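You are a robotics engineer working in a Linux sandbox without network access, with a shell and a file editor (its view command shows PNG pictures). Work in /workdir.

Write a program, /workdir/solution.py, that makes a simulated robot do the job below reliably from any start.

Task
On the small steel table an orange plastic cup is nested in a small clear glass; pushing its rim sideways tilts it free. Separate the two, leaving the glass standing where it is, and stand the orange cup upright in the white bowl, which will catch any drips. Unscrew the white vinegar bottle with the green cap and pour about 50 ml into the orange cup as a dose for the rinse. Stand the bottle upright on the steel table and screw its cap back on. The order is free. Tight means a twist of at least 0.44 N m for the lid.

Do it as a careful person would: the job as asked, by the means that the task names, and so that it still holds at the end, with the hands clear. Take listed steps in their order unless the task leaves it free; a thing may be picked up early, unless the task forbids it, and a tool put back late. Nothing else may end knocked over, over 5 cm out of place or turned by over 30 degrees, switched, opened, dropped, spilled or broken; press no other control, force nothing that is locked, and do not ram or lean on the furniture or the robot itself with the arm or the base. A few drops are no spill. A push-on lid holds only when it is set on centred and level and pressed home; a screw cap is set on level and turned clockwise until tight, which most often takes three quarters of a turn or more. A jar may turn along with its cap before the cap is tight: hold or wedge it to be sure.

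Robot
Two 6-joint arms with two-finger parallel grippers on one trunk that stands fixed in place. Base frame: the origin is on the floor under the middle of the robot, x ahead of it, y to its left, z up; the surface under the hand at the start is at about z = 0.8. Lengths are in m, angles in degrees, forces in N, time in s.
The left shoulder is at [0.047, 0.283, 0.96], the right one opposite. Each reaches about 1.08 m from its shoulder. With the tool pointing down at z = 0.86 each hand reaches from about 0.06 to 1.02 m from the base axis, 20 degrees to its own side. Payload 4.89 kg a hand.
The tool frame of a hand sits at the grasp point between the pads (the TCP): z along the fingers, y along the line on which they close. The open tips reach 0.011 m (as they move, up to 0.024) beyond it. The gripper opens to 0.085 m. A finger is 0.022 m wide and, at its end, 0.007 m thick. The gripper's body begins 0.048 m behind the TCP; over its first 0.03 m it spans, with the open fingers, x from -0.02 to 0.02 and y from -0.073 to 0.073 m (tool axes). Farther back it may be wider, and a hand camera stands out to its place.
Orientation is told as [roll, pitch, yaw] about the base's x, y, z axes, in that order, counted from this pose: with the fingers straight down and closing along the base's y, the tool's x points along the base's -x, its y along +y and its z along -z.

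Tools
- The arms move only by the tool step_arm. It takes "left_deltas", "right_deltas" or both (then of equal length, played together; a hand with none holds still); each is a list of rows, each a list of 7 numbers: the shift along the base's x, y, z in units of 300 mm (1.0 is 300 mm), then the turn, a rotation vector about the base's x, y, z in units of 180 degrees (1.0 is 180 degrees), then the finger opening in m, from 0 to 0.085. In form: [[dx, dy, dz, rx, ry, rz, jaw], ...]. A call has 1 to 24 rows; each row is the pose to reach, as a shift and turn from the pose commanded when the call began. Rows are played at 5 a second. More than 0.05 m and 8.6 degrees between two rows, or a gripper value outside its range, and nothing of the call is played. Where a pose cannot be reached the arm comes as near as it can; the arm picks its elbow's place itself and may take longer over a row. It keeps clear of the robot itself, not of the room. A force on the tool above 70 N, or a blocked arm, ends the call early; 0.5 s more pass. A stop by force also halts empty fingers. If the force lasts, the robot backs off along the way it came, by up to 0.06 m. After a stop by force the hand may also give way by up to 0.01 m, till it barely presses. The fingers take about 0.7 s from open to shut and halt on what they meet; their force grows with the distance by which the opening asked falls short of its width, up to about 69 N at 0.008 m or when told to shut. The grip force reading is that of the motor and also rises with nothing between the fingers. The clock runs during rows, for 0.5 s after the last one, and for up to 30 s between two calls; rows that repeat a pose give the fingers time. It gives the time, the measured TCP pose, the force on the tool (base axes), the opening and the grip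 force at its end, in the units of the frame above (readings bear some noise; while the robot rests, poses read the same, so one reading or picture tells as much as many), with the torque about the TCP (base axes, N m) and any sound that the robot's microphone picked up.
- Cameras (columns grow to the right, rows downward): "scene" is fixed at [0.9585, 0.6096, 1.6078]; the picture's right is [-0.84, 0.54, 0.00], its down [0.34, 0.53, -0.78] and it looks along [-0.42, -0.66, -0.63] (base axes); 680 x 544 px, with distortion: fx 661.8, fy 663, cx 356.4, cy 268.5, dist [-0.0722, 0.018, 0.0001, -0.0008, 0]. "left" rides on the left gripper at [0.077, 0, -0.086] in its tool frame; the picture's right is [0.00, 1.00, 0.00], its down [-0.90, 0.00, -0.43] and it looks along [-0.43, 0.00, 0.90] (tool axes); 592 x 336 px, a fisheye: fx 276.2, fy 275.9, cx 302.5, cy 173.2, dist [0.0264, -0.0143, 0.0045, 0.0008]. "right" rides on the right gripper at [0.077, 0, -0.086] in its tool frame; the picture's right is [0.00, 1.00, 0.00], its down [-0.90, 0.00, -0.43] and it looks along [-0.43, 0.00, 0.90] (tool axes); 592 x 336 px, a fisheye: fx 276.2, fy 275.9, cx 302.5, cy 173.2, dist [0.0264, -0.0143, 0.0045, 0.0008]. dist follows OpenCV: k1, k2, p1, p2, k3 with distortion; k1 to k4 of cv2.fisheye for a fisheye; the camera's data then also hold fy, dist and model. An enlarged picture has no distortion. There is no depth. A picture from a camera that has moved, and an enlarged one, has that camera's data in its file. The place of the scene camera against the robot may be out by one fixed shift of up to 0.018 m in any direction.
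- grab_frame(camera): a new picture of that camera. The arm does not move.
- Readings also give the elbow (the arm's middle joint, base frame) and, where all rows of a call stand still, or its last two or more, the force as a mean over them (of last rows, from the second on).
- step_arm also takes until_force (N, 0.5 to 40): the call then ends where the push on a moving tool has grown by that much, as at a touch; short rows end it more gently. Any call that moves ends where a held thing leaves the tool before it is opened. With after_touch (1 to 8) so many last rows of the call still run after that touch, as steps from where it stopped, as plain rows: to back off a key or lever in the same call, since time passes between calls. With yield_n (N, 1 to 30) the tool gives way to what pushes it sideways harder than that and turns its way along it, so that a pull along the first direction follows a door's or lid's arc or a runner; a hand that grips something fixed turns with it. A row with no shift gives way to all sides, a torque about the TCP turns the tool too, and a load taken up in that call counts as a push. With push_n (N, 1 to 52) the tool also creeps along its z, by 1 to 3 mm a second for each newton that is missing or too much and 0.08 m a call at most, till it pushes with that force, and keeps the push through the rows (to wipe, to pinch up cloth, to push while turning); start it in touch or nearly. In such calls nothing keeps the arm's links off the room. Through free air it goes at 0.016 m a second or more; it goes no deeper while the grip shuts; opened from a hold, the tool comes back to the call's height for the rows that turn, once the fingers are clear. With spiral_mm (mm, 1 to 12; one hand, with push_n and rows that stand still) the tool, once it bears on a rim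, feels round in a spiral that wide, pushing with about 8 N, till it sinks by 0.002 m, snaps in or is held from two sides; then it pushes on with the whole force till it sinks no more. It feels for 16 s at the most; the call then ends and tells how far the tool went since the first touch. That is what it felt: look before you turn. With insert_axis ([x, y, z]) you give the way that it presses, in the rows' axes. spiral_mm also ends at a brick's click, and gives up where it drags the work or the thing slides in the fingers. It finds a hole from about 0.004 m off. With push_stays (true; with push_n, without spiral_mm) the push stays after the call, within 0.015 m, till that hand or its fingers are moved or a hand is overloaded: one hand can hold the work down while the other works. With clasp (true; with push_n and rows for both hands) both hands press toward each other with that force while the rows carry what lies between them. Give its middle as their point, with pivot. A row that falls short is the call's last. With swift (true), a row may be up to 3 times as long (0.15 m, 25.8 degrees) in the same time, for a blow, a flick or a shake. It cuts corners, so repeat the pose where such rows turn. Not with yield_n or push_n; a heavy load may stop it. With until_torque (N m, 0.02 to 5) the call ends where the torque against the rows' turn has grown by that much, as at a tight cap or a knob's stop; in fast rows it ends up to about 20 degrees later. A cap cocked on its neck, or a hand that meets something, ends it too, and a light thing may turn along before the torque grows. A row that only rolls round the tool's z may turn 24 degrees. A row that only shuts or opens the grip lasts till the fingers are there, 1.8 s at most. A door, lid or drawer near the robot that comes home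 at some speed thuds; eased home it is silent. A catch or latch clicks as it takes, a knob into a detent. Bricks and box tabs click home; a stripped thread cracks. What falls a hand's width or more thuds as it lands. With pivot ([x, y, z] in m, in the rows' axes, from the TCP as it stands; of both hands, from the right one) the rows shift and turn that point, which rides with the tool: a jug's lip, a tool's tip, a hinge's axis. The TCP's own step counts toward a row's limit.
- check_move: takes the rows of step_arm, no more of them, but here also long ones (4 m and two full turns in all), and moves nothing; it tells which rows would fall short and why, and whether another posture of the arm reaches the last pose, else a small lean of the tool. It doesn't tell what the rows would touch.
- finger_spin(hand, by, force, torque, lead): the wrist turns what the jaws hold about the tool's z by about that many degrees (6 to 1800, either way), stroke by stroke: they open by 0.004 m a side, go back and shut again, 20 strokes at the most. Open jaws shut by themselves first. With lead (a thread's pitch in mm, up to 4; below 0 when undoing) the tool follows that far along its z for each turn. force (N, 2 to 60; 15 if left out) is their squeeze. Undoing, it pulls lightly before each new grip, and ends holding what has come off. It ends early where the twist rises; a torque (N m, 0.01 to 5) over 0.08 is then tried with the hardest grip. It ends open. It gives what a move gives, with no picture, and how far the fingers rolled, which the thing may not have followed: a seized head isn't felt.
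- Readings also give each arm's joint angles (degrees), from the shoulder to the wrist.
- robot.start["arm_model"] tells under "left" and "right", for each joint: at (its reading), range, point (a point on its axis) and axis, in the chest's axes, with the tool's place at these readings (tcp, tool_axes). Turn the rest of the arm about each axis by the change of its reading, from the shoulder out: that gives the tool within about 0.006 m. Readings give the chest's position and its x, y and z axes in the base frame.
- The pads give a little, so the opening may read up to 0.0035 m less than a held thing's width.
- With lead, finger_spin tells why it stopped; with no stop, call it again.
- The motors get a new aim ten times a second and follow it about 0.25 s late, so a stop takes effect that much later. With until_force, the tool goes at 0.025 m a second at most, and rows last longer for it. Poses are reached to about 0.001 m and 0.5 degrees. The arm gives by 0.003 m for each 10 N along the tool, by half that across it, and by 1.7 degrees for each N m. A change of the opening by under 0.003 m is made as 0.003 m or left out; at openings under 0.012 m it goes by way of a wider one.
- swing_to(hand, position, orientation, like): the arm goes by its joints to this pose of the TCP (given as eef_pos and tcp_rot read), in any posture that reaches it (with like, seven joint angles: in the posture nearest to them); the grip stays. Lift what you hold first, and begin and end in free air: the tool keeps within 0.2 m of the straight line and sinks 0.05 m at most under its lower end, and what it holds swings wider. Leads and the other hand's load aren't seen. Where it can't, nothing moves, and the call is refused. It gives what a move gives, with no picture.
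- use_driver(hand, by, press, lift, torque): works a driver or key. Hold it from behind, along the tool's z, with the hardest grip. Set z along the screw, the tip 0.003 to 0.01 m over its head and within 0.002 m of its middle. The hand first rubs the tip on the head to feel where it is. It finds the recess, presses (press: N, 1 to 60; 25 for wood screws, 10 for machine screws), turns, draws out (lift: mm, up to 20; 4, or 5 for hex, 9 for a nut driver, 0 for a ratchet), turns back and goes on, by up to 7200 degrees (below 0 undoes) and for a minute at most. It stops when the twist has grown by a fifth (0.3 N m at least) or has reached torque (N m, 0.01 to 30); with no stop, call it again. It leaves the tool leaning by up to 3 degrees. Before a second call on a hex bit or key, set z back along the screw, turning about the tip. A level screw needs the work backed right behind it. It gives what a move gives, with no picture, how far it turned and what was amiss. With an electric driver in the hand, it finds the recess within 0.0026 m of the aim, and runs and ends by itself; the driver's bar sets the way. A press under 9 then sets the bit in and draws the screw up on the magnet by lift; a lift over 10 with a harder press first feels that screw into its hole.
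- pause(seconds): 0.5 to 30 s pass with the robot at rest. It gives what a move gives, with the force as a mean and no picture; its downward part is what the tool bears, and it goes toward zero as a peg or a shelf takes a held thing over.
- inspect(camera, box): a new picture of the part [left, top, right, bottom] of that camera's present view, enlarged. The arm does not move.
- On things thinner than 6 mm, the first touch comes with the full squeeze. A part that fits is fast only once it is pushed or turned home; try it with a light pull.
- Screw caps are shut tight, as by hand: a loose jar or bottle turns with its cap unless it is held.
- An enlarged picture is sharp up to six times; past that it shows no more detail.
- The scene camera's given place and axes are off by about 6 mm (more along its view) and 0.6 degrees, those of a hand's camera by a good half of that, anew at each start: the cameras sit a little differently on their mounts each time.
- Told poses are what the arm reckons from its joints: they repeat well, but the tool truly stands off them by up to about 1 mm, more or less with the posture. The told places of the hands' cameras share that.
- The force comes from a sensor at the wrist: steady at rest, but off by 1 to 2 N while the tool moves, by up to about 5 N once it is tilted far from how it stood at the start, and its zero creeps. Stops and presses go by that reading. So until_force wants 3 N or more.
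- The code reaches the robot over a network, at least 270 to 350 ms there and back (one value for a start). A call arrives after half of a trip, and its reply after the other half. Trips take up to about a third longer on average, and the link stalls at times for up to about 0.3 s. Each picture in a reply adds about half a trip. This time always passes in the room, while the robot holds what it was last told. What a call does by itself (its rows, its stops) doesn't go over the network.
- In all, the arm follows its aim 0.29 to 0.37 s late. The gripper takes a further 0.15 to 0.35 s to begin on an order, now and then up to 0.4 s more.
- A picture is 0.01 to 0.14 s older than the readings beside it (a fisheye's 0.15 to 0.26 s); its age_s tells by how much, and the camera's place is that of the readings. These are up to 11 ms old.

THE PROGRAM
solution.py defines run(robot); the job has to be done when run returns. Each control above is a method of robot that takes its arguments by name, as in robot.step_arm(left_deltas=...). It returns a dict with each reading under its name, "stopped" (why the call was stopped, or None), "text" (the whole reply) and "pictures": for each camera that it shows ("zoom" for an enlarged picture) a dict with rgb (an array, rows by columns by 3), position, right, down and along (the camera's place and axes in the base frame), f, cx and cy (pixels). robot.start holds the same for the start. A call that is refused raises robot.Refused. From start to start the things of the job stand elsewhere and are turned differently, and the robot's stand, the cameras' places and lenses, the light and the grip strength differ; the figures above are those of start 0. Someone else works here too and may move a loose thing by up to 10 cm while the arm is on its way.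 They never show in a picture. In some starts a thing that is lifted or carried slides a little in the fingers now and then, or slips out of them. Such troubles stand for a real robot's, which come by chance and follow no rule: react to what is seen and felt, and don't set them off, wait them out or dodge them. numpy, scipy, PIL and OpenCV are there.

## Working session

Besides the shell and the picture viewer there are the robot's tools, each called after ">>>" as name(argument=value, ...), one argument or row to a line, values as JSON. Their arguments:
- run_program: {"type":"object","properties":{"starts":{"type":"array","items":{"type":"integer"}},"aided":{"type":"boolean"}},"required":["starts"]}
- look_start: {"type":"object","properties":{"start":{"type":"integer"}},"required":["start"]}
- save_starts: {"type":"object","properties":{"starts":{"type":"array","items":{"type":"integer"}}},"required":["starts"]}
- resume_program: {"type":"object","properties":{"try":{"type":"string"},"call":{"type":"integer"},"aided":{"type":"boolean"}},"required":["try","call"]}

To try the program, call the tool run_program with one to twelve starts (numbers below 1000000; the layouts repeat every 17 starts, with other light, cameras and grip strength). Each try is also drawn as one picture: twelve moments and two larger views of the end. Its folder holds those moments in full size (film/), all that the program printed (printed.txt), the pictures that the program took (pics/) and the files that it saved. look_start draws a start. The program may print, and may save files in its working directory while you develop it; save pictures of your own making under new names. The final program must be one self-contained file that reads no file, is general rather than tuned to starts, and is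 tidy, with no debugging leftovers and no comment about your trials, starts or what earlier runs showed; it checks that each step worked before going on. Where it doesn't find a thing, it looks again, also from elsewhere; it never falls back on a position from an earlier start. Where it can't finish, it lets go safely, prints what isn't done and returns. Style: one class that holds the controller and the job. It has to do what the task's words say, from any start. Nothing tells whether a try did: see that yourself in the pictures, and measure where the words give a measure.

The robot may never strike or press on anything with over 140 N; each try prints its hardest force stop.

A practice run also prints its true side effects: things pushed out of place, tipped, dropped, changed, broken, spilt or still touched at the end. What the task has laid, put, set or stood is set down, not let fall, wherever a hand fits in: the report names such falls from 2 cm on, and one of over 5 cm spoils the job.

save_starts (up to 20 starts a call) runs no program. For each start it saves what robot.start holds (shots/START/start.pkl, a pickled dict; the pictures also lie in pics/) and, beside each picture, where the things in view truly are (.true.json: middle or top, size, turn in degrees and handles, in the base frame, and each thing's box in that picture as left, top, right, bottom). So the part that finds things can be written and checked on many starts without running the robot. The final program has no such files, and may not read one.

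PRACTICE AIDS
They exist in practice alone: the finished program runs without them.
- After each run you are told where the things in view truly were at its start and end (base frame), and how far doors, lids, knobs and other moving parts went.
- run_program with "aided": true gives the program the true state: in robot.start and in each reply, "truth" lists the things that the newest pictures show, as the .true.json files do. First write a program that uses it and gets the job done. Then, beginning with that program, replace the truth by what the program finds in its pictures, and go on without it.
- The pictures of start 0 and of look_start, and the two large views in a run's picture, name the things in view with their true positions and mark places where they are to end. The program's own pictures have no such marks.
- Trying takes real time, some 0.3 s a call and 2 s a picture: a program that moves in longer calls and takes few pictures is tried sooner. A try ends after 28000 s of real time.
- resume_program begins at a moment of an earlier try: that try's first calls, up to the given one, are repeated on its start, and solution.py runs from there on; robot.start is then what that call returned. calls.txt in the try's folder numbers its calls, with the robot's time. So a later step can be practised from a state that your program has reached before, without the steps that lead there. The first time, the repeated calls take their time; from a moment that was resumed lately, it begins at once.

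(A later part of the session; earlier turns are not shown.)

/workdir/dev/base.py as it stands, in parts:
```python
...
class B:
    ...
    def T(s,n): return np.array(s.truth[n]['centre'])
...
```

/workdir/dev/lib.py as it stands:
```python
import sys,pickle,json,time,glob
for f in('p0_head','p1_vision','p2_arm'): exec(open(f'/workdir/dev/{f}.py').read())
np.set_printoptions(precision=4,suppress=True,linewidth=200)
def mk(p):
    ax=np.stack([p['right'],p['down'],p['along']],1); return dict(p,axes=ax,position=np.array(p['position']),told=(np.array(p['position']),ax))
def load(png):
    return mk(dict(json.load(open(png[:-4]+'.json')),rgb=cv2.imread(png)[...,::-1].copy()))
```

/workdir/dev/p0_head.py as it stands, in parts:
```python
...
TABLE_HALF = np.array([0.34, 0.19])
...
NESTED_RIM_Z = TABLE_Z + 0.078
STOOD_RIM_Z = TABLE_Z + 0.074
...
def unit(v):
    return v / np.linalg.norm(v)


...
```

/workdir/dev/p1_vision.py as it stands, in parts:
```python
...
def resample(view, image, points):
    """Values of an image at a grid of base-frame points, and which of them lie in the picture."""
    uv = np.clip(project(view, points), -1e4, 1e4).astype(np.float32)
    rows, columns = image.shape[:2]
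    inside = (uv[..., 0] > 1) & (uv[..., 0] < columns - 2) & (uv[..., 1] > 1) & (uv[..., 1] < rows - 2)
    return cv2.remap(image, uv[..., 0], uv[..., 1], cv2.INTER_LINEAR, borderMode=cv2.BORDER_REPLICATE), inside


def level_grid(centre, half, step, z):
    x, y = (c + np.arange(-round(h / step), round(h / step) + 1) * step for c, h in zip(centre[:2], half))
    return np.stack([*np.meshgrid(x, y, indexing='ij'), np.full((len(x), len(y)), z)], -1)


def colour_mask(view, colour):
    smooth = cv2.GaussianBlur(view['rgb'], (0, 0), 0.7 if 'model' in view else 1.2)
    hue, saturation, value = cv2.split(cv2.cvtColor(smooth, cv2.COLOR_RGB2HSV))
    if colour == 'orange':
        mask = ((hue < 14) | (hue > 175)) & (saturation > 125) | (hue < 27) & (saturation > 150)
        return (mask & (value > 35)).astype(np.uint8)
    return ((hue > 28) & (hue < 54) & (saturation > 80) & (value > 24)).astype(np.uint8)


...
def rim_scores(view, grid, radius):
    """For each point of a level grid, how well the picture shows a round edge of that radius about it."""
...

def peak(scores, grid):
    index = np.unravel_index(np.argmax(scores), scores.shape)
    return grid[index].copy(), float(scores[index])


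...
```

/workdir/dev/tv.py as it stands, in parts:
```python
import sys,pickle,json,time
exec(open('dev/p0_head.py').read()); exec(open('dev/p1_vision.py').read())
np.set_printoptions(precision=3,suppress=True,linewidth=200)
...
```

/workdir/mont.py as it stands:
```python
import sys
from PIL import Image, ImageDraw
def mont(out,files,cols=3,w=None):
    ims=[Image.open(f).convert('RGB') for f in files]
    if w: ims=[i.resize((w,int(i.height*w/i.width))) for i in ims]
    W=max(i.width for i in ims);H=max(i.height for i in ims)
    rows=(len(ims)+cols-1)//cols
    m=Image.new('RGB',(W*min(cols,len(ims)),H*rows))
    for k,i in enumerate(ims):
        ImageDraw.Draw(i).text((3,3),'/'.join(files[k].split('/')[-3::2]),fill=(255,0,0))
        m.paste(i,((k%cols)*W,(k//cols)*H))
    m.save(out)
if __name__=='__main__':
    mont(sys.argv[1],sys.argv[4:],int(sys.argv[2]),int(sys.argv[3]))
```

```bash
cd /workdir; ls runs/004_start0/pics runs/006_start0/pics | grep png; cat dev/e3.py dev/e4.py dev/base.py; python3 -c "
import json;d=json.load(open('shots/0/pics/000_scene.true.json'));
print(json.dumps(d)[:3000])"
```

```text
000_left.png
000_right.png
000_scene.png
017_zoom.png
029_zoom.png
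030_left.png
034_left.png
038_left.png
049_zoom.png
051_right.png
054_right.png
056_zoom.png
059_zoom.png
165_right.png
166_zoom.png
174_zoom.png
183_zoom.png
192_zoom.png
200_zoom.png
209_zoom.png
211_zoom.png
def run(robot):
    b=B(robot); CUP='dosing cup'; BO='cleaning vinegar bottle'
    o=np.array([0.593,0.033,0.904]); w=np.array([0.426,0.132,0.874])
    h='right'
    b.by(h,[0,0,0.03],v=0.005,hold=2); b.weigh(h); b.show(h,'cap up'); b.upd(robot.grab_frame(camera='right')); b.upd(robot.inspect(camera='right',box=[220,150,380,310]))
    robot.inspect(camera='scene',box=[320,260,370,330]); robot.grab_frame(camera='left')
    b.by(h,[0,0,0.1]); b.go(h,[0.45,-0.15,1.15],down(-90))
    h='left'
    for i in range(3):
        b.by(h,[0,0,0.003],hold=2); b.weigh(h); b.show(h,'lift')
    b.by(h,[0,0,0.09],v=0.015,hold=2); b.weigh(h); b.show(h,'lift');b.weigh(h); b.show(h,'lift')
    lip=w+[0,0,0.045]+0.008*np.array([0.57,0.82,0])
    p,R=pourpose(lip+[0.03,0.04,0.17],-125,0,-35,5); b.go(h,p,R,v=0.02,w=4); b.weigh(h); b.show(h,'pre')
    p,R=pourpose(lip+[0,0,0.06],-125,45,-35,5); b.go(h,p,R,v=0.02,w=4); b.weigh(h); b.show(h,'45')
    for th in(55,60,64,68,72,75,78,81):
        p,R=pourpose(lip+[0,0,max(0,(72-th)*0.002)],-125,th,-35,5); b.go(h,p,R,v=0.01,w=2); b.weigh(h,1); b.show(h,f'{th}'); f1=b.r['left_mean force'][2]; b.weigh(h,1); b.show(h,f'{th}')
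        if th>=64: robot.inspect(camera='scene',box=[400,290,540,420]); 
        if b.r['left_mean force'][2]-f1>0.08: break
    robot.grab_frame(camera='left')
    for t2 in(th-4,th-8,60,55):
        p,R=pourpose(lip+[0,0,max(0,(72-t2)*0.002)],-125,t2,-35,5); b.go(h,p,R,v=0.01,w=2); b.weigh(h,1); b.show(h,f'{t2}'); b.weigh(h,1); b.show(h,f'{t2}')
    b.upd(robot.inspect(camera='scene',box=[430,320,520,410])); b.tell(CUP,BO)
def run(robot):
    b=B(robot); CUP='dosing cup'; BO='cleaning vinegar bottle'
    w=np.array([0.426,0.132,0.874]); lip=w+[0,0,0.04]+0.008*np.array([0.57,0.82,0])
    print(b.r['right_joint angles'])
    R=down(45); p=w+[-0.02,-0.06,0.13]
    q=ik('right',p,R,1); print(q)
    b.by('right',[-0.05,-0.1,0.0]); b.swing('right',p+[0,-0.1,0.1],R,q); b.go('right',p,R); b.show('right')
    h='left'
    def to(th,**k):
        p,R=pourpose(lip+[0,0,max(0,(72-th)*0.002)],-125,th,-35,5); b.go(h,p,R,v=0.01,w=2,**k)
    for i in range(5):
        to(72); b.weigh(h,1); b.show(h,'72'); to(78); b.weigh(h,1); b.show(h,'78')
    c=robot.grab_frame(camera='right')['pictures']['right']
    d=w-c['position']; a=np.array([d@c['right'],d@c['down']]); an=np.arctan2(np.linalg.norm(a),d@c['along']); u,v=np.array([c['cx'],c['cy']])+c['f']*an*a/np.linalg.norm(a)
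    box=[int(u-70),int(v-70),int(u+70),int(v+70)]
    robot.inspect(camera='right',box=box)
    for th in(81,83,85,87,89,91,93):
        to(th); f=[b.r['left_contact_force'][2]]; t=[b.r['time']]
        for k in range(6):
            f.append(b.weigh(h,0.5)[2]); t.append(b.r['time'])
        print(th,np.array(f),np.array(t)-t[0])
        robot.inspect(camera='right',box=box)
        if f[-1]-f[1]>0.2: break
    to(75); b.upd(robot.inspect(camera='right',box=box)); b.tell(CUP,BO)
import numpy as np, cv2
from scipy.spatial.transform import Rotation as Rot
np.set_printoptions(precision=4,suppress=True,linewidth=200)
R0=np.diag([-1.,1,-1])
def rv(axis,deg):
    a=np.array(axis,float); return Rot.from_rotvec(a/np.linalg.norm(a)*np.radians(deg)).as_matrix()
def down(yaw): return rv([0,0,1],yaw)@R0
def side(az,pitch=0,camup=True):
    z=np.array([np.cos(np.radians(az))*np.cos(np.radians(pitch)),np.sin(np.radians(az))*np.cos(np.radians(pitch)),-np.sin(np.radians(pitch))])
    x=np.array([0,0,1.])-z*z[2]; x/=np.linalg.norm(x)
    if not camup: x=-x
    return np.c_[x,np.cross(z,x),z]
def rpy(R): return list(Rot.from_matrix(R@R0.T).as_euler('xyz',degrees=True))
class B:
    def __init__(s,robot):
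        s.rb=robot; s.r=robot.start; s.jaw={h:(0.085 if s.r[h+'_width']>0.083 else 0.0) for h in('left','right')}
        s.truth={}; s.upd(s.r)
    def upd(s,r):
        if 'left_eef_pos' in r: s.r=r
        for t in r.get('truth',[]): s.truth[t['name']]=t
        if r.get('stopped'): print('  STOPPED',r['stopped'].split(';')[0][:130])
        return r
    def T(s,n): return np.array(s.truth[n]['centre'])
    def pose(s,h): return np.array(s.r[h+'_eef_pos']), Rot.from_euler('xyz',s.r[h+'_tcp_rot'],degrees=True).as_matrix()@R0
    def go(s,h,p=None,R=None,jaw=None,v=0.04,w=7,hold=0,n=1,**kw):
        p0,Ra=s.pose(h)
        p=p0 if p is None else np.array(p,float); R=Ra if R is None else R
        if jaw is not None: s.jaw[h]=jaw
        d=p-p0; r=Rot.from_matrix(R@Ra.T).as_rotvec()
        n=max(n,int(np.ceil(max(np.linalg.norm(d)/v,np.degrees(np.linalg.norm(r))/w))))
        done=0
        while done<n:
            k=min(24-hold,n-done)
            rows=[[*(d*i/n/0.3),*(r*i/n/np.pi),s.jaw[h]] for i in range(1,k+1)]
            done+=k
            if done==n: rows+=[rows[-1]]*hold
            x=s.upd(s.rb.step_arm(**{h+'_deltas':[[float(a) for a in q] for q in rows]},**kw))
            if x['stopped']: break
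        return x
    def by(s,h,d,**kw): return s.go(h,s.pose(h)[0]+np.array(d),**kw)
    def grip(s,h,w): return s.go(h,jaw=w,hold=1)
    def weigh(s,h,t=1.5):
        r=s.upd(s.rb.pause(seconds=t)); return np.array(r[h+'_mean force'])
    def show(s,h,tag=''):
        r=s.r; print(tag,'t',r['time'],h,r[h+'_eef_pos'],r[h+'_tcp_rot'],'F',r.get(h+'_mean force',r[h+'_contact_force']),'T',r[h+'_ft_torque'],'w',r[h+'_width'],r[h+'_finger_force'],[ (k,v) for k,v in r.items() if not k.startswith(('left','right','chest')) and not k.startswith('stopped') and k not in('text','time','truth','pictures','stopped')])
    def tell(s,*names):
        for n in names:
            t=s.truth[n]; print('    ',n,t['centre'],'yaw',t['yaw'],'tilt',t['tilt'],{k:v for k,v in t.items() if k not in('name','centre','yaw','tilt','size','box')})
    def zoom(s,p,size=0.08,cam='scene'):
        c=s.rb.start['pictures']['scene'] if cam=='scene' and 'scene' in s.rb.start['pictures'] else s.rb.grab_frame(camera=cam)['pictures'][cam]
        d=np.array(p)-c['position']; z=d@c['along']; u=c['cx']+c['f']*(d@c['right'])/z; v=c['cy']+c['f']*(d@c['down'])/z; k=size*c['f']/z
        H,W=c['rgb'].shape[:2]
        return s.upd(s.rb.inspect(camera=cam,box=[int(max(0,u-k)),int(max(0,v-k)),int(min(W,u+k)),int(min(H,v+k))]))
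    def swing(s,h,p,R,like=None):
        kw={} if like is None else {'like':[float(a) for a in like]}
        return s.upd(s.rb.swing_to(hand=h,position=[float(a) for a in p],orientation=[float(a) for a in rpy(R)],**kw))
MIR=np.diag([1.,-1,1]); Z=np.array([0,0,1.])
def ik(h,p,R,sign):
    p=np.array(p,float)
    if h=='left': p=MIR@p; R=MIR@R@MIR
    tz=R[:,2]; v=p-0.242*tz-[0.06,-0.42,0.96]
    r=np.hypot(v[0],v[1])
    if r<0.14: return None
    psi=np.arctan2(v[1],v[0])-np.arcsin(0.134/r)
    u=np.array([np.cos(psi),np.sin(psi),0]); n=np.cross(Z,u)
    q6=sign*np.arccos(np.clip(tz@n,-1,1)); d=np.cross(tz,n)/np.sin(q6)
    w=v-0.1*d; a,bb=w@u,w[2]; c=(a*a+bb*bb-0.425**2-0.392**2)/(2*0.425*0.392)
    if abs(c)>1: return None
    q4=np.arccos(c); q2=np.arctan2(a,bb)-np.arctan2(0.392*np.sin(q4),0.425+0.392*c)
    q5=(np.degrees(q2+q4-np.arctan2(d@u,d[2]))+90+76)%360-76
    q7=np.arctan2(np.cross(-d,R[:,0])@tz,-d@R[:,0])
    return np.array([*np.degrees([psi,q2,0,q4]),q5,*np.degrees([q6,q7])])
def pourpose(lip,alpha,theta,az,pitch,gz=0.11):
    e=np.array([np.cos(np.radians(alpha)),np.sin(np.radians(alpha)),0]); Rt=rv(np.cross(Z,e),theta)
    return lip+Rt@(-0.0125*e-(0.208-gz)*Z), Rt@side(az,pitch)
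{"time_s": 0.0, "things": [{"name": "dosing cup", "centre": [0.74, 0.16, 0.843], "size": [0.064, 0.061, 0.07], "yaw": 90.0, "tilt": 0, "foot_top_z": [0.808, 0.878], "box": [276, 450, 326, 518]}, {"name": "breakfast bowl", "centre": [0.426, 0.132, 0.827], "size": [0.128, 0.128, 0.053], "yaw": -150.0, "tilt": 0, "foot_top_z": [0.8, 0.853], "box": [431, 340, 516, 412]}, {"name": "cleaning vinegar bottle", "centre": [0.593, 0.033, 0.904], "size": [0.066, 0.066, 0.208], "yaw": 105.0, "tilt": 0, "foot_top_z": [0.8, 1.008], "box": [322, 309, 368, 413]}, {"name": "ware table", "top": [0.6, 0.03, 0.8], "size": [0.38, 0.68], "yaw": 90.0}, {"name": "lid", "centre": [0.593, 0.033, 1.0], "size": [0.036, 0.036, 0.022], "yaw": 105.0, "tilt": 0, "foot_top_z": [0.989, 1.011], "box": [331, 287, 358, 316]}, {"name": "stud press lever", "centre": [0.599, -0.38, 1.089], "handles": [[0.55, -0.38, 1.11]], "moves": "turns", "axis": [0.0, -1.0, 0.0], "pivot": [0.765, -0.38, 1.055], "now": -0.0, "shut_open": [0.0, 19.0], "box": [113, 83, 258, 174]}, {"name": "press ram", "centre": [0.64, -0.38, 0.991], "moves": "slides", "axis": [0.0, 0.0, -1.0], "now": -0.0, "shut_open": [0.0, 0.042], "box": [182, 142, 205, 220]}, {"name": "small glass", "centre": [0.74, 0.16, 0.825], "size": [0.072, 0.068, 0.05], "yaw": 90.0, "tilt": 0, "foot_top_z": [0.8, 0.85], "box": [274, 473, 331, 525]}, {"name": "apron strap", "centre": [0.498, -0.375, 0.862], "corners": [[0.464, -0.501, 0.862], [0.536, -0.509, 0.861], [0.544, -0.249, 0.861], [0.473, -0.243, 0.861]], "top_z": 0.868, "own_corners": [[0.536, -0.509, 0.861], [0.544, -0.249, 0.861], [0.473, -0.243, 0.861], [0.464, -0.501, 0.862]], "lies_open": 1.0, "box": [227, 186, 320, 262]}]}
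```

```bash
cd /workdir; python3 mont.py m.png 3 500 runs/004_start0/pics/017_zoom.png runs/004_start0/pics/029_zoom.png $(ls runs/006_start0/pics/*zoom.png | tail -7)
```

```text
(no output)
```

View /workdir/m.png

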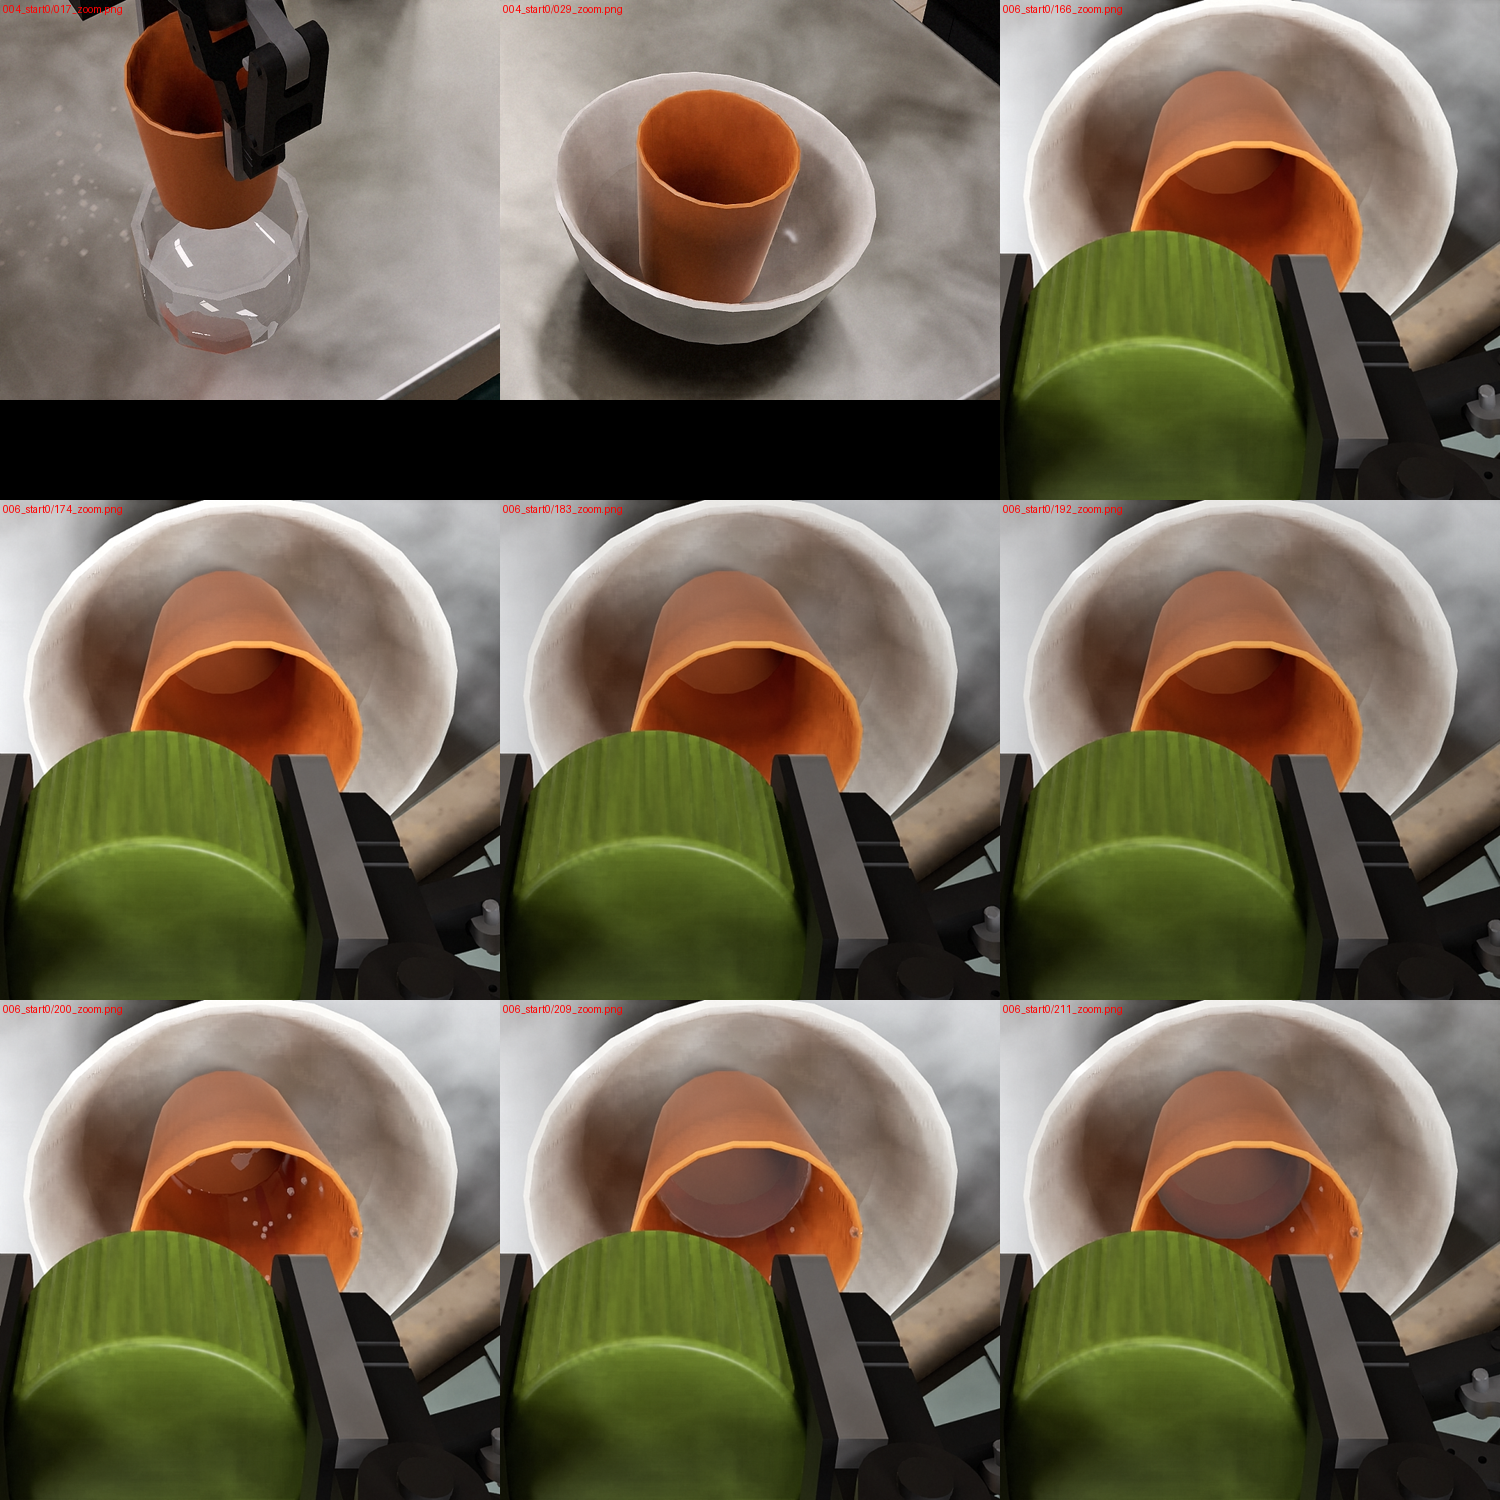

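```bash
cd /workdir; cat > dev/tc.py <<'EOF'
exec(open('dev/lib.py').read())
ims=[]
fs=['runs/004_start0/pics/017_zoom.png','runs/004_start0/pics/029_zoom.png','runs/006_start0/pics/166_zoom.png']
for f in fs:
    v=load(f); hsv=cv2.cvtColor(cv2.GaussianBlur(v['rgb'],(0,0),1.2),cv2.COLOR_RGB2HSV)
    h=cv2.applyColorMap(np.clip(((hsv[...,0].astype(int)+10)%180)*6,0,255).astype(np.uint8),cv2.COLORMAP_JET)
    s=cv2.applyColorMap(hsv[...,1],cv2.COLORMAP_JET)
    ims.append(np.vstack([cv2.resize(x,(500,400)) for x in (h,s,cv2.cvtColor(colour_mask(v,'orange')*255,cv2.COLOR_GRAY2BGR))]))
cv2.imwrite('m.png',np.hstack(ims))
v=load(fs[2]); hsv=cv2.cvtColor(cv2.GaussianBlur(v['rgb'],(0,0),1.2),cv2.COLOR_RGB2HSV)
for y in range(60,260,10): print(y,hsv[y,265],v['rgb'][y,265])
for x in range(100,220,10): print(x,hsv[170,x],v['rgb'][170,x])
EOF
python3 dev/tc.py
```

```text
60 [ 12  31 163] [164 152 144]
70 [ 13  33 163] [162 151 141]
80 [ 11  41 130] [129 116 109]
90 [  9 127 169] [170 112  86]
100 [  9 126 168] [168 111  85]
110 [  9 125 170] [171 113  87]
120 [ 10 126 170] [170 112  86]
130 [  9 127 167] [168 111  84]
140 [ 10 134 177] [177 114  84]
150 [ 10 141 190] [191 121  86]
160 [ 10 144 193] [194 123  85]
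170 [ 15 147 235] [253 184 114]
180 [ 10 207 138] [131  56  24]
190 [  9 205 133] [133  58  26]
200 [  9 208 129] [129  55  24]
210 [  9 210 126] [126  53  22]
220 [  9 214 124] [124  50  20]
230 [  7 240 101] [94 20  0]
240 [  6 240 100] [100  26   6]
250 [  7 240 102] [102  27   6]
100 [ 11 129  91] [91 62 45]
110 [ 11 133  88] [88 59 42]
120 [ 11 133  86] [87 57 41]
130 [ 11 132  87] [86 58 42]
140 [ 10 122  90] [90 62 48]
150 [ 10 118  84] [84 57 45]
160 [ 10 110  90] [90 64 51]
170 [ 10 101  91] [91 67 55]
180 [ 10 124 160] [174 120  93]
190 [ 10 145 167] [167 103  72]
200 [ 10 147 177] [179 110  77]
210 [ 10 147 184] [184 113  77]
```

View /workdir/m.png

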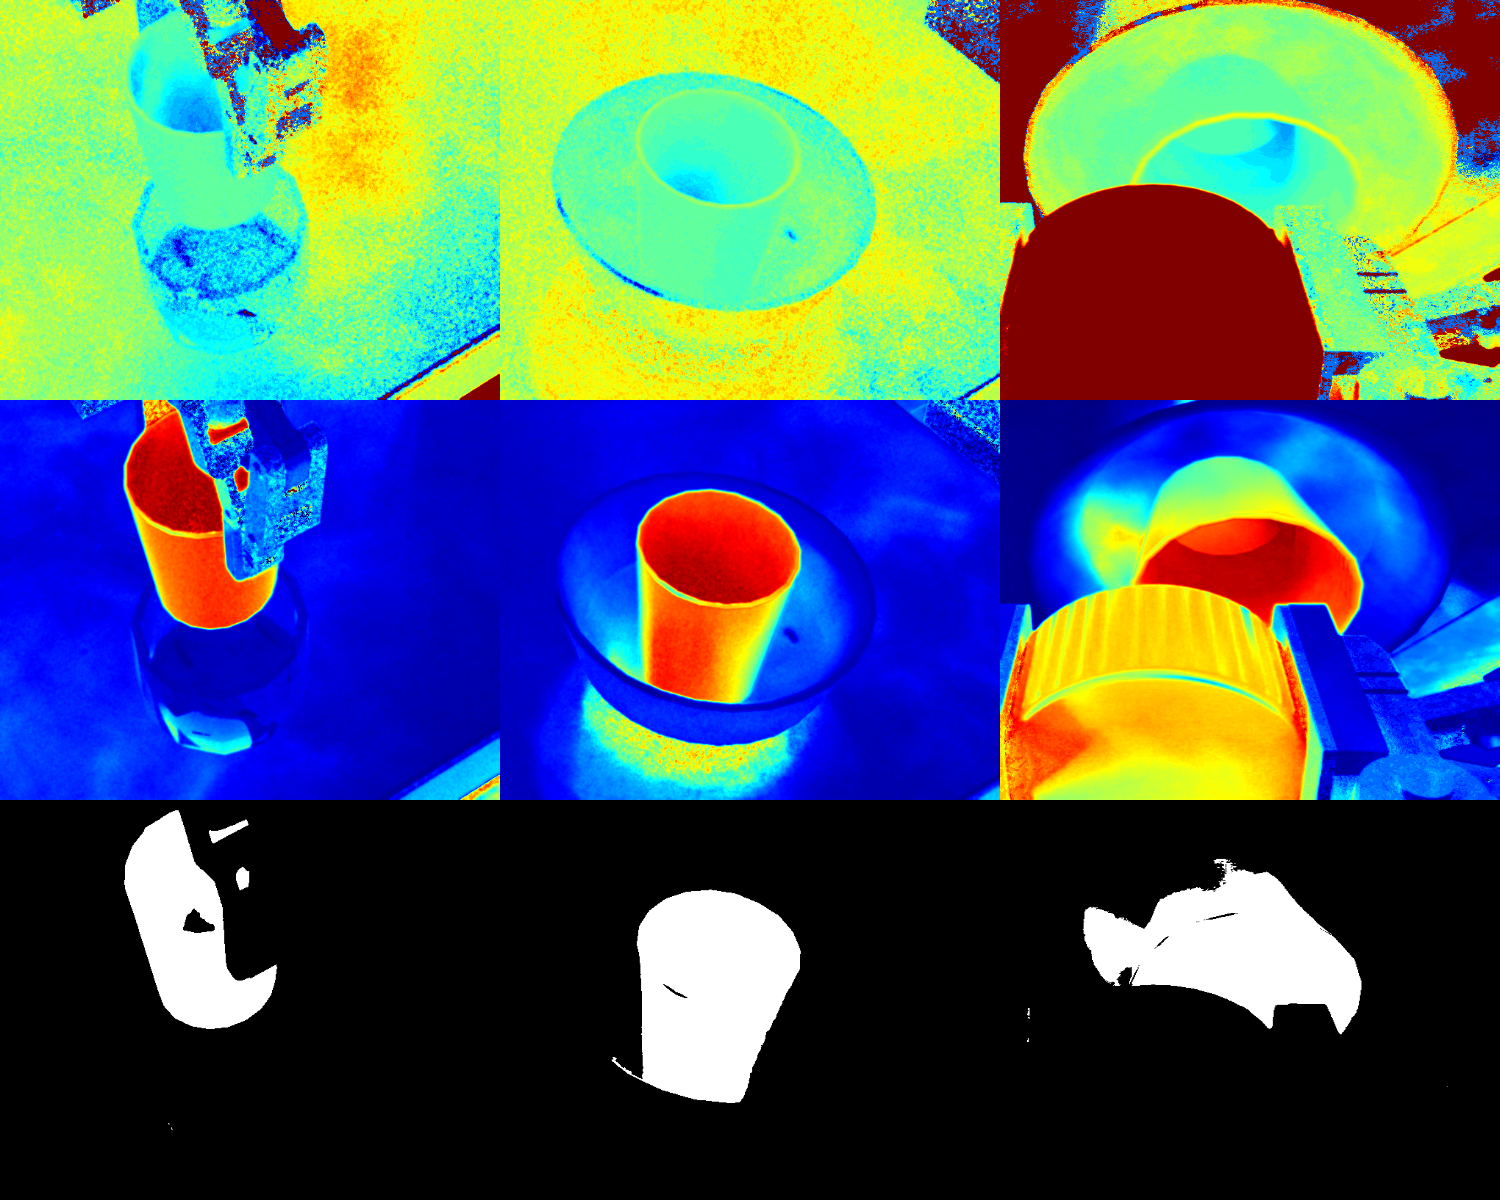

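```bash
cd /workdir; cat dev/tv.py; python3 - <<'EOF'
import re
s=open('dev/p1_vision.py').read()
s=s.replace('''def peak(scores, grid):''','''def orange_share(view, grid, radius):
    """For each point of a level grid, how much of the disc of that radius about it the picture shows as orange."""
    step = grid[1, 0, 0] - grid[0, 0, 0]
    flat, inside = resample(view, colour_mask(view, 'orange').astype(np.float32), grid)
    span = int(radius / step)
    disc = (np.hypot(*np.mgrid[-span:span + 1, -span:span + 1]) <= span).astype(np.float32)
    return cv2.filter2D(flat * inside, -1, disc / disc.sum(), borderType=cv2.BORDER_CONSTANT)


def peak(scores, grid):''')
open('dev/p1_vision.py','w').write(s)
EOF
cat > dev/tc.py <<'EOF'
exec(open('dev/lib.py').read())
for f,c in(('runs/004_start0/pics/029_zoom.png',[0.426,0.132]),('runs/006_start0/pics/166_zoom.png',[0.426,0.132])):
    v=load(f)
    for r in np.arange(0.028,0.0335,0.0005):
        g=level_grid(c,[0.07,0.07],0.0005,STOOD_RIM_Z); s=rim_scores(v,g,r); o=orange_share(v,g,0.027)
        p,sc=peak(s+o,g); print(f[-12:],round(r,4),p,round(sc,2),round(float(o.flat[np.argmax(s+o)]),2))
for S in range(17):
    st=pickle.load(open(f'shots/{S}/start.pkl','rb')); T={t['name']:t for t in json.load(open(f'shots/{S}/pics/000_scene.true.json'))['things']}
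    c=np.array(T['dosing cup']['centre']); tab=T['ware table']['top']; out=[]
    for cam,p in st['pictures'].items():
        v=mk(p); g=level_grid(tab,TABLE_HALF+0.05,0.002,NESTED_RIM_Z); on=(np.abs(g[...,:2]-tab[:2])<TABLE_HALF).all(-1)
        s=rim_scores(v,g,0.030); o=orange_share(v,g,0.027); tot=(s+o)*on; p,sc=peak(tot,g); k=np.argmax(tot)
        rival=(tot*(np.linalg.norm(g-p,axis=-1)>0.025)).max()
        out.append(f'{cam} {np.round((p-c)[:2]*1000)} rim {s.flat[k]:.2f} or {o.flat[k]:.2f} riv {rival:.2f}')
    print(S,' | '.join(out))
EOF
python3 dev/tc.py
```

```text
import sys,pickle,json,time
exec(open('dev/p0_head.py').read()); exec(open('dev/p1_vision.py').read())
np.set_printoptions(precision=3,suppress=True,linewidth=200)
def mk(p):
    ax=np.stack([p['right'],p['down'],p['along']],1); return dict(p,axes=ax,position=np.array(p['position']),told=(np.array(p['position']),ax))
for s in map(int,sys.argv[1:]):
    d=pickle.load(open(f'shots/{s}/start.pkl','rb')); th={}
    for c in ['scene','left','right']:
        for t in json.load(open(f'shots/{s}/pics/000_{c}.true.json'))['things']:
            if t['name']=='lid' and t['centre'][2]>1.05: continue
            th.setdefault(t['name'],np.array(t.get('centre',t.get('top'))))
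    V={c:mk(p) for c,p in d['pictures'].items()}
    t0=time.time(); tab=find_table(V.values()); out=f"{s} tab {((tab-th['ware table'])[:2]*1000).round()}"
    acc=lambda p:(np.abs(p[:2]-tab[:2])<TABLE_HALF+0.01).all()
    for name,col,rings,z in(('lid','green',CAP_ON_BOTTLE,CAP_Z),('dosing cup','orange',CUP,NESTED_RIM_Z)):
        out+=' |'+name[-3:]
        for c in('scene','left','right'):
            f=find_coloured(V[c],col,rings,z,acc)
            out+=' -' if f is None else f" {np.linalg.norm((f['place']-th[name])[:2])*1000:.0f}({f['score']:.1f})"
    out+=' |bowl'; g=level_grid(tab,TABLE_HALF+0.07,0.002,BOWL_RIM[0])
    for c in('scene','left','right'):
        sc=rim_scores(V[c],g,BOWL_RIM[1]); p,v=peak(sc,g); v2=np.where(np.linalg.norm(g-p,axis=-1)>0.03,sc,0).max()
        out+=f" {np.linalg.norm((p-th['breakfast bowl'])[:2])*1000:.0f}({v:.2f}/{v2:.2f})"
    out+=' |mug'; g=level_grid(tab,TABLE_HALF+0.04,0.002,MUG_RIM[0]); sc=rim_scores(V['scene'],g,MUG_RIM[1]); sc[np.linalg.norm(g[...,:2]-th['dosing cup'][:2],axis=-1)<0.055]=0; p,v=peak(sc,g); v2=np.where(np.linalg.norm(g-p,axis=-1)>0.04,sc,0).max()
    print(out,p[:2],f'{v:.2f}/{v2:.2f} {time.time()-t0:.1f}s')
029_zoom.png 0.028 [0.439 0.124 0.874] 1.42 1.0
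029_zoom.png 0.0285 [0.4385 0.1235 0.874 ] 1.46 1.0
029_zoom.png 0.029 [0.438  0.1225 0.874 ] 1.51 1.0
029_zoom.png 0.0295 [0.437  0.1215 0.874 ] 1.6 1.0
029_zoom.png 0.03 [0.437  0.1215 0.874 ] 1.7 1.0
029_zoom.png 0.0305 [0.4365 0.1215 0.874 ] 1.75 1.0
029_zoom.png 0.031 [0.4365 0.1215 0.874 ] 1.75 1.0
029_zoom.png 0.0315 [0.4365 0.122  0.874 ] 1.71 1.0
029_zoom.png 0.032 [0.4365 0.122  0.874 ] 1.63 1.0
029_zoom.png 0.0325 [0.4365 0.122  0.874 ] 1.51 1.0
029_zoom.png 0.033 [0.4345 0.1225 0.874 ] 1.42 1.0
029_zoom.png 0.0335 [0.4335 0.1225 0.874 ] 1.37 1.0
166_zoom.png 0.028 [0.4225 0.131  0.874 ] 1.0 0.64
166_zoom.png 0.0285 [0.4225 0.132  0.874 ] 1.0 0.63
166_zoom.png 0.029 [0.423  0.1325 0.874 ] 1.01 0.61
166_zoom.png 0.0295 [0.4235 0.1325 0.874 ] 1.01 0.6
166_zoom.png 0.03 [0.42   0.1045 0.874 ] 1.02 0.75
166_zoom.png 0.0305 [0.4205 0.1055 0.874 ] 1.03 0.75
166_zoom.png 0.031 [0.4205 0.1065 0.874 ] 1.05 0.76
166_zoom.png 0.0315 [0.4205 0.107  0.874 ] 1.05 0.76
166_zoom.png 0.032 [0.421 0.108 0.874] 1.05 0.77
166_zoom.png 0.0325 [0.4215 0.108  0.874 ] 1.06 0.76
166_zoom.png 0.033 [0.422  0.1085 0.874 ] 1.06 0.76
166_zoom.png 0.0335 [0.4225 0.1085 0.874 ] 1.05 0.76
0 scene [12. -8.] rim 0.87 or 0.98 riv 1.51 | right [-4. -4.] rim 0.44 or 0.91 riv 1.16 | left [0. 0.] rim 0.76 or 1.00 riv 1.54
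1 scene [-12.  -9.] rim 0.92 or 0.97 riv 1.26 | right [108. -77.] rim 0.70 or 0.00 riv 0.56 | left [0. 1.] rim 0.73 or 1.00 riv 1.65
2 scene [-12.  -8.] rim 0.94 or 1.00 riv 1.25 | right [ 2. -2.] rim 0.65 or 1.00 riv 1.56 | left [-14.   4.] rim 0.67 or 0.99 riv 1.38
3 scene [4. 6.] rim 0.96 or 1.00 riv 1.09 | right [-26. -16.] rim 0.57 or 0.99 riv 1.46 | left [-28.  24.] rim 0.34 or 0.94 riv 1.16
4 scene [-16.   2.] rim 0.95 or 0.97 riv 1.36 | right [6. 2.] rim 0.93 or 1.00 riv 1.66 | left [-2. -4.] rim 0.75 or 1.00 riv 1.43
5 scene [ 10. -27.] rim 0.79 or 1.00 riv 1.61 | right [-6. -5.] rim 0.75 or 1.00 riv 1.59 | left [-422. -103.] rim 0.49 or -0.00 riv 0.43
6 scene [-17.  -2.] rim 0.93 or 0.99 riv 1.39 | right [-15. -10.] rim 0.50 or 0.61 riv 0.71 | left [-3.  0.] rim 0.73 or 1.00 riv 1.64
7 scene [-20.  -1.] rim 0.92 or 1.00 riv 1.69 | right [-18. -17.] rim 0.52 or 0.92 riv 1.34 | left [-18.  11.] rim 0.55 or 0.94 riv 1.30
8 scene [-18. -14.] rim 0.92 or 1.00 riv 1.68 | right [-16. -12.] rim 0.48 or 0.77 riv 0.73 | left [-18.  12.] rim 0.35 or 0.90 riv 1.12
9 scene [-7.  8.] rim 0.94 or 1.00 riv 1.38 | right [-25. -18.] rim 0.49 or 0.88 riv 1.25 | left [-3. -6.] rim 0.75 or 1.00 riv 1.63
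10 scene [  0. -21.] rim 0.92 or 1.00 riv 1.55 | right [104. -83.] rim 0.70 or 0.00 riv 0.55 | left [-4.  7.] rim 0.27 or 0.79 riv 0.92
11 scene [-4. -6.] rim 0.93 or 1.00 riv 1.27 | right [8. 4.] rim 0.92 or 1.00 riv 1.63 | left [-104.   72.] rim 0.47 or 0.00 riv 0.45
12 scene [-8.  0.] rim 0.95 or 1.00 riv 1.25 | right [118. -84.] rim 0.70 or 0.00 riv 0.59 | left [-264.   78.] rim 0.59 or 0.00 riv 0.42
13 scene [-14.  19.] rim 0.90 or 1.00 riv 1.65 | right [ 2. -1.] rim 0.89 or 1.00 riv 1.60 | left [-4.  1.] rim 0.71 or 1.00 riv 1.51
14 scene [  2. -28.] rim 0.88 or 0.98 riv 1.34 | right [ 2. -4.] rim 0.40 or 0.83 riv 1.23 | left [ 6. -6.] rim 0.55 or 0.94 riv 1.40
15 scene [ 4. -2.] rim 0.76 or 1.00 riv 1.55 | right [110. -82.] rim 0.68 or 0.00 riv 0.51 | left [ 2. -4.] rim 0.69 or 1.00 riv 1.61
16 scene [-2. -8.] rim 0.95 or 0.98 riv 1.33 | right [ 0. -6.] rim 0.86 or 1.00 riv 1.45 | left [ 2. -2.] rim 0.78 or 1.00 riv 1.49
```

```bash
cd /workdir; python3 - <<'EOF'
s=open('dev/p1_vision.py').read()
a=s.index('def orange_share'); b=s.index('def peak(')
s=s[:a]+'''def mouth_scores(view, grid, radius):
    """For each point of a level grid, how far it looks like the middle of the cup's mouth: orange, with none beyond."""
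    step = grid[1, 0, 0] - grid[0, 0, 0]
    flat, inside = resample(view, colour_mask(view, 'orange').astype(np.float32), grid)
    span = int((radius + 0.012) / step)
    x, y = np.mgrid[-span:span + 1, -span:span + 1] * step

    def share(part):
        return cv2.filter2D(flat * inside, -1, (part / part.sum()).astype(np.float32), borderType=cv2.BORDER_CONSTANT)

    within = share(np.hypot(x, y) < radius - 0.003)
    away = unit((peak(within, grid)[0] - view['position'])[:2])
    beyond = (np.abs(np.hypot(x, y) - radius - 0.007) < 0.005) & (x * away[0] + y * away[1] > 0.4 * radius)
    return within - share(beyond)


'''+s[b:]
s=s.replace("(saturation > 125) | (hue < 27) & (saturation > 150)","(saturation > 140) | (hue < 27) & (saturation > 150)")
open('dev/p1_vision.py','w').write(s)
EOF
sed -i 's/orange_share(v,g,0.027)/mouth_scores(v,g,0.0305)/; s/rim_scores(v,g,0.030)/rim_scores(v,g,0.0305)/; s/np.arange(0.028,0.0335,0.0005)/[0.030,0.0305]/' dev/tc.py; python3 dev/tc.py
```

```text
029_zoom.png 0.03 [0.437  0.1215 0.874 ] 1.7 1.0
029_zoom.png 0.0305 [0.4365 0.1215 0.874 ] 1.75 1.0
166_zoom.png 0.03 [0.424 0.133 0.874] 1.0 0.58
166_zoom.png 0.0305 [0.4245 0.1335 0.874 ] 0.99 0.57
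0 scene [12. -8.] rim 0.85 or 0.97 riv 0.67 | right [2. 2.] rim 0.41 or 0.89 riv 0.75 | left [ 0. -2.] rim 0.72 or 0.98 riv 0.91
1 scene [-12.  -9.] rim 0.90 or 0.97 riv 0.72 | right [108. -77.] rim 0.72 or 0.00 riv 0.56 | left [0. 1.] rim 0.69 or 0.91 riv 0.88
2 scene [-12.  -8.] rim 0.95 or 1.00 riv 0.79 | right [ 2. -2.] rim 0.64 or 0.99 riv 0.77 | left [ 4. -6.] rim 0.62 or 0.97 riv 0.72
3 scene [4. 6.] rim 0.94 or 1.00 riv 0.86 | right [-4. -6.] rim 0.48 or 0.94 riv 0.84 | left [-2.  0.] rim 0.33 or 0.76 riv 0.76
4 scene [-16.   2.] rim 0.95 or 0.96 riv 0.76 | right [6. 2.] rim 0.91 or 1.00 riv 0.87 | left [-2. -6.] rim 0.73 or 0.99 riv 0.69
5 scene [  8. -27.] rim 0.81 or 0.98 riv 0.79 | right [-6. -5.] rim 0.71 or 0.99 riv 0.77 | left [-422. -103.] rim 0.47 or 0.00 riv 0.44
6 scene [-17.  -2.] rim 0.93 or 0.98 riv 0.63 | right [-15. -10.] rim 0.50 or 0.37 riv 0.72 | left [-3.  0.] rim 0.69 or 0.93 riv 0.84
7 scene [-20.  -3.] rim 0.92 or 1.00 riv 0.91 | right [-2. -1.] rim 0.48 or 0.90 riv 0.76 | left [ 2. -5.] rim 0.43 or 0.78 riv 0.88
8 scene [-18. -14.] rim 0.92 or 1.00 riv 0.86 | right [-16. -12.] rim 0.47 or 0.55 riv 0.75 | left [6. 2.] rim 0.31 or 0.74 riv 0.78
9 scene [-7.  8.] rim 0.94 or 1.00 riv 0.74 | right [-5.  0.] rim 0.35 or 0.83 riv 0.80 | left [-3. -6.] rim 0.71 or 0.95 riv 0.86
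10 scene [  0. -21.] rim 0.93 or 1.00 riv 0.78 | right [104. -83.] rim 0.74 or 0.00 riv 0.55 | left [-2.  5.] rim 0.25 or 0.70 riv 0.54
11 scene [-6. -6.] rim 0.94 or 1.00 riv 0.73 | right [8. 4.] rim 0.92 or 0.99 riv 0.85 | left [-126.   88.] rim 0.45 or 0.00 riv 0.44
12 scene [-8.  0.] rim 0.94 or 1.00 riv 0.77 | right [118. -84.] rim 0.74 or 0.00 riv 0.59 | left [-266.   78.] rim 0.62 or -0.00 riv 0.42
13 scene [-14.  19.] rim 0.90 or 1.00 riv 0.82 | right [ 2. -1.] rim 0.87 or 0.99 riv 0.81 | left [-4. -1.] rim 0.68 or 0.93 riv 0.68
14 scene [  2. -28.] rim 0.86 or 0.96 riv 0.67 | right [ 2. -4.] rim 0.37 or 0.81 riv 0.69 | left [ 6. -6.] rim 0.56 or 0.91 riv 0.79
15 scene [ 4. -2.] rim 0.73 or 1.00 riv 0.73 | right [110. -82.] rim 0.73 or 0.00 riv 0.51 | left [ 2. -4.] rim 0.66 or 0.95 riv 0.90
16 scene [-2. -8.] rim 0.95 or 0.98 riv 0.76 | right [ 0. -6.] rim 0.82 or 0.98 riv 0.79 | left [ 2. -2.] rim 0.75 or 1.00 riv 0.68
```

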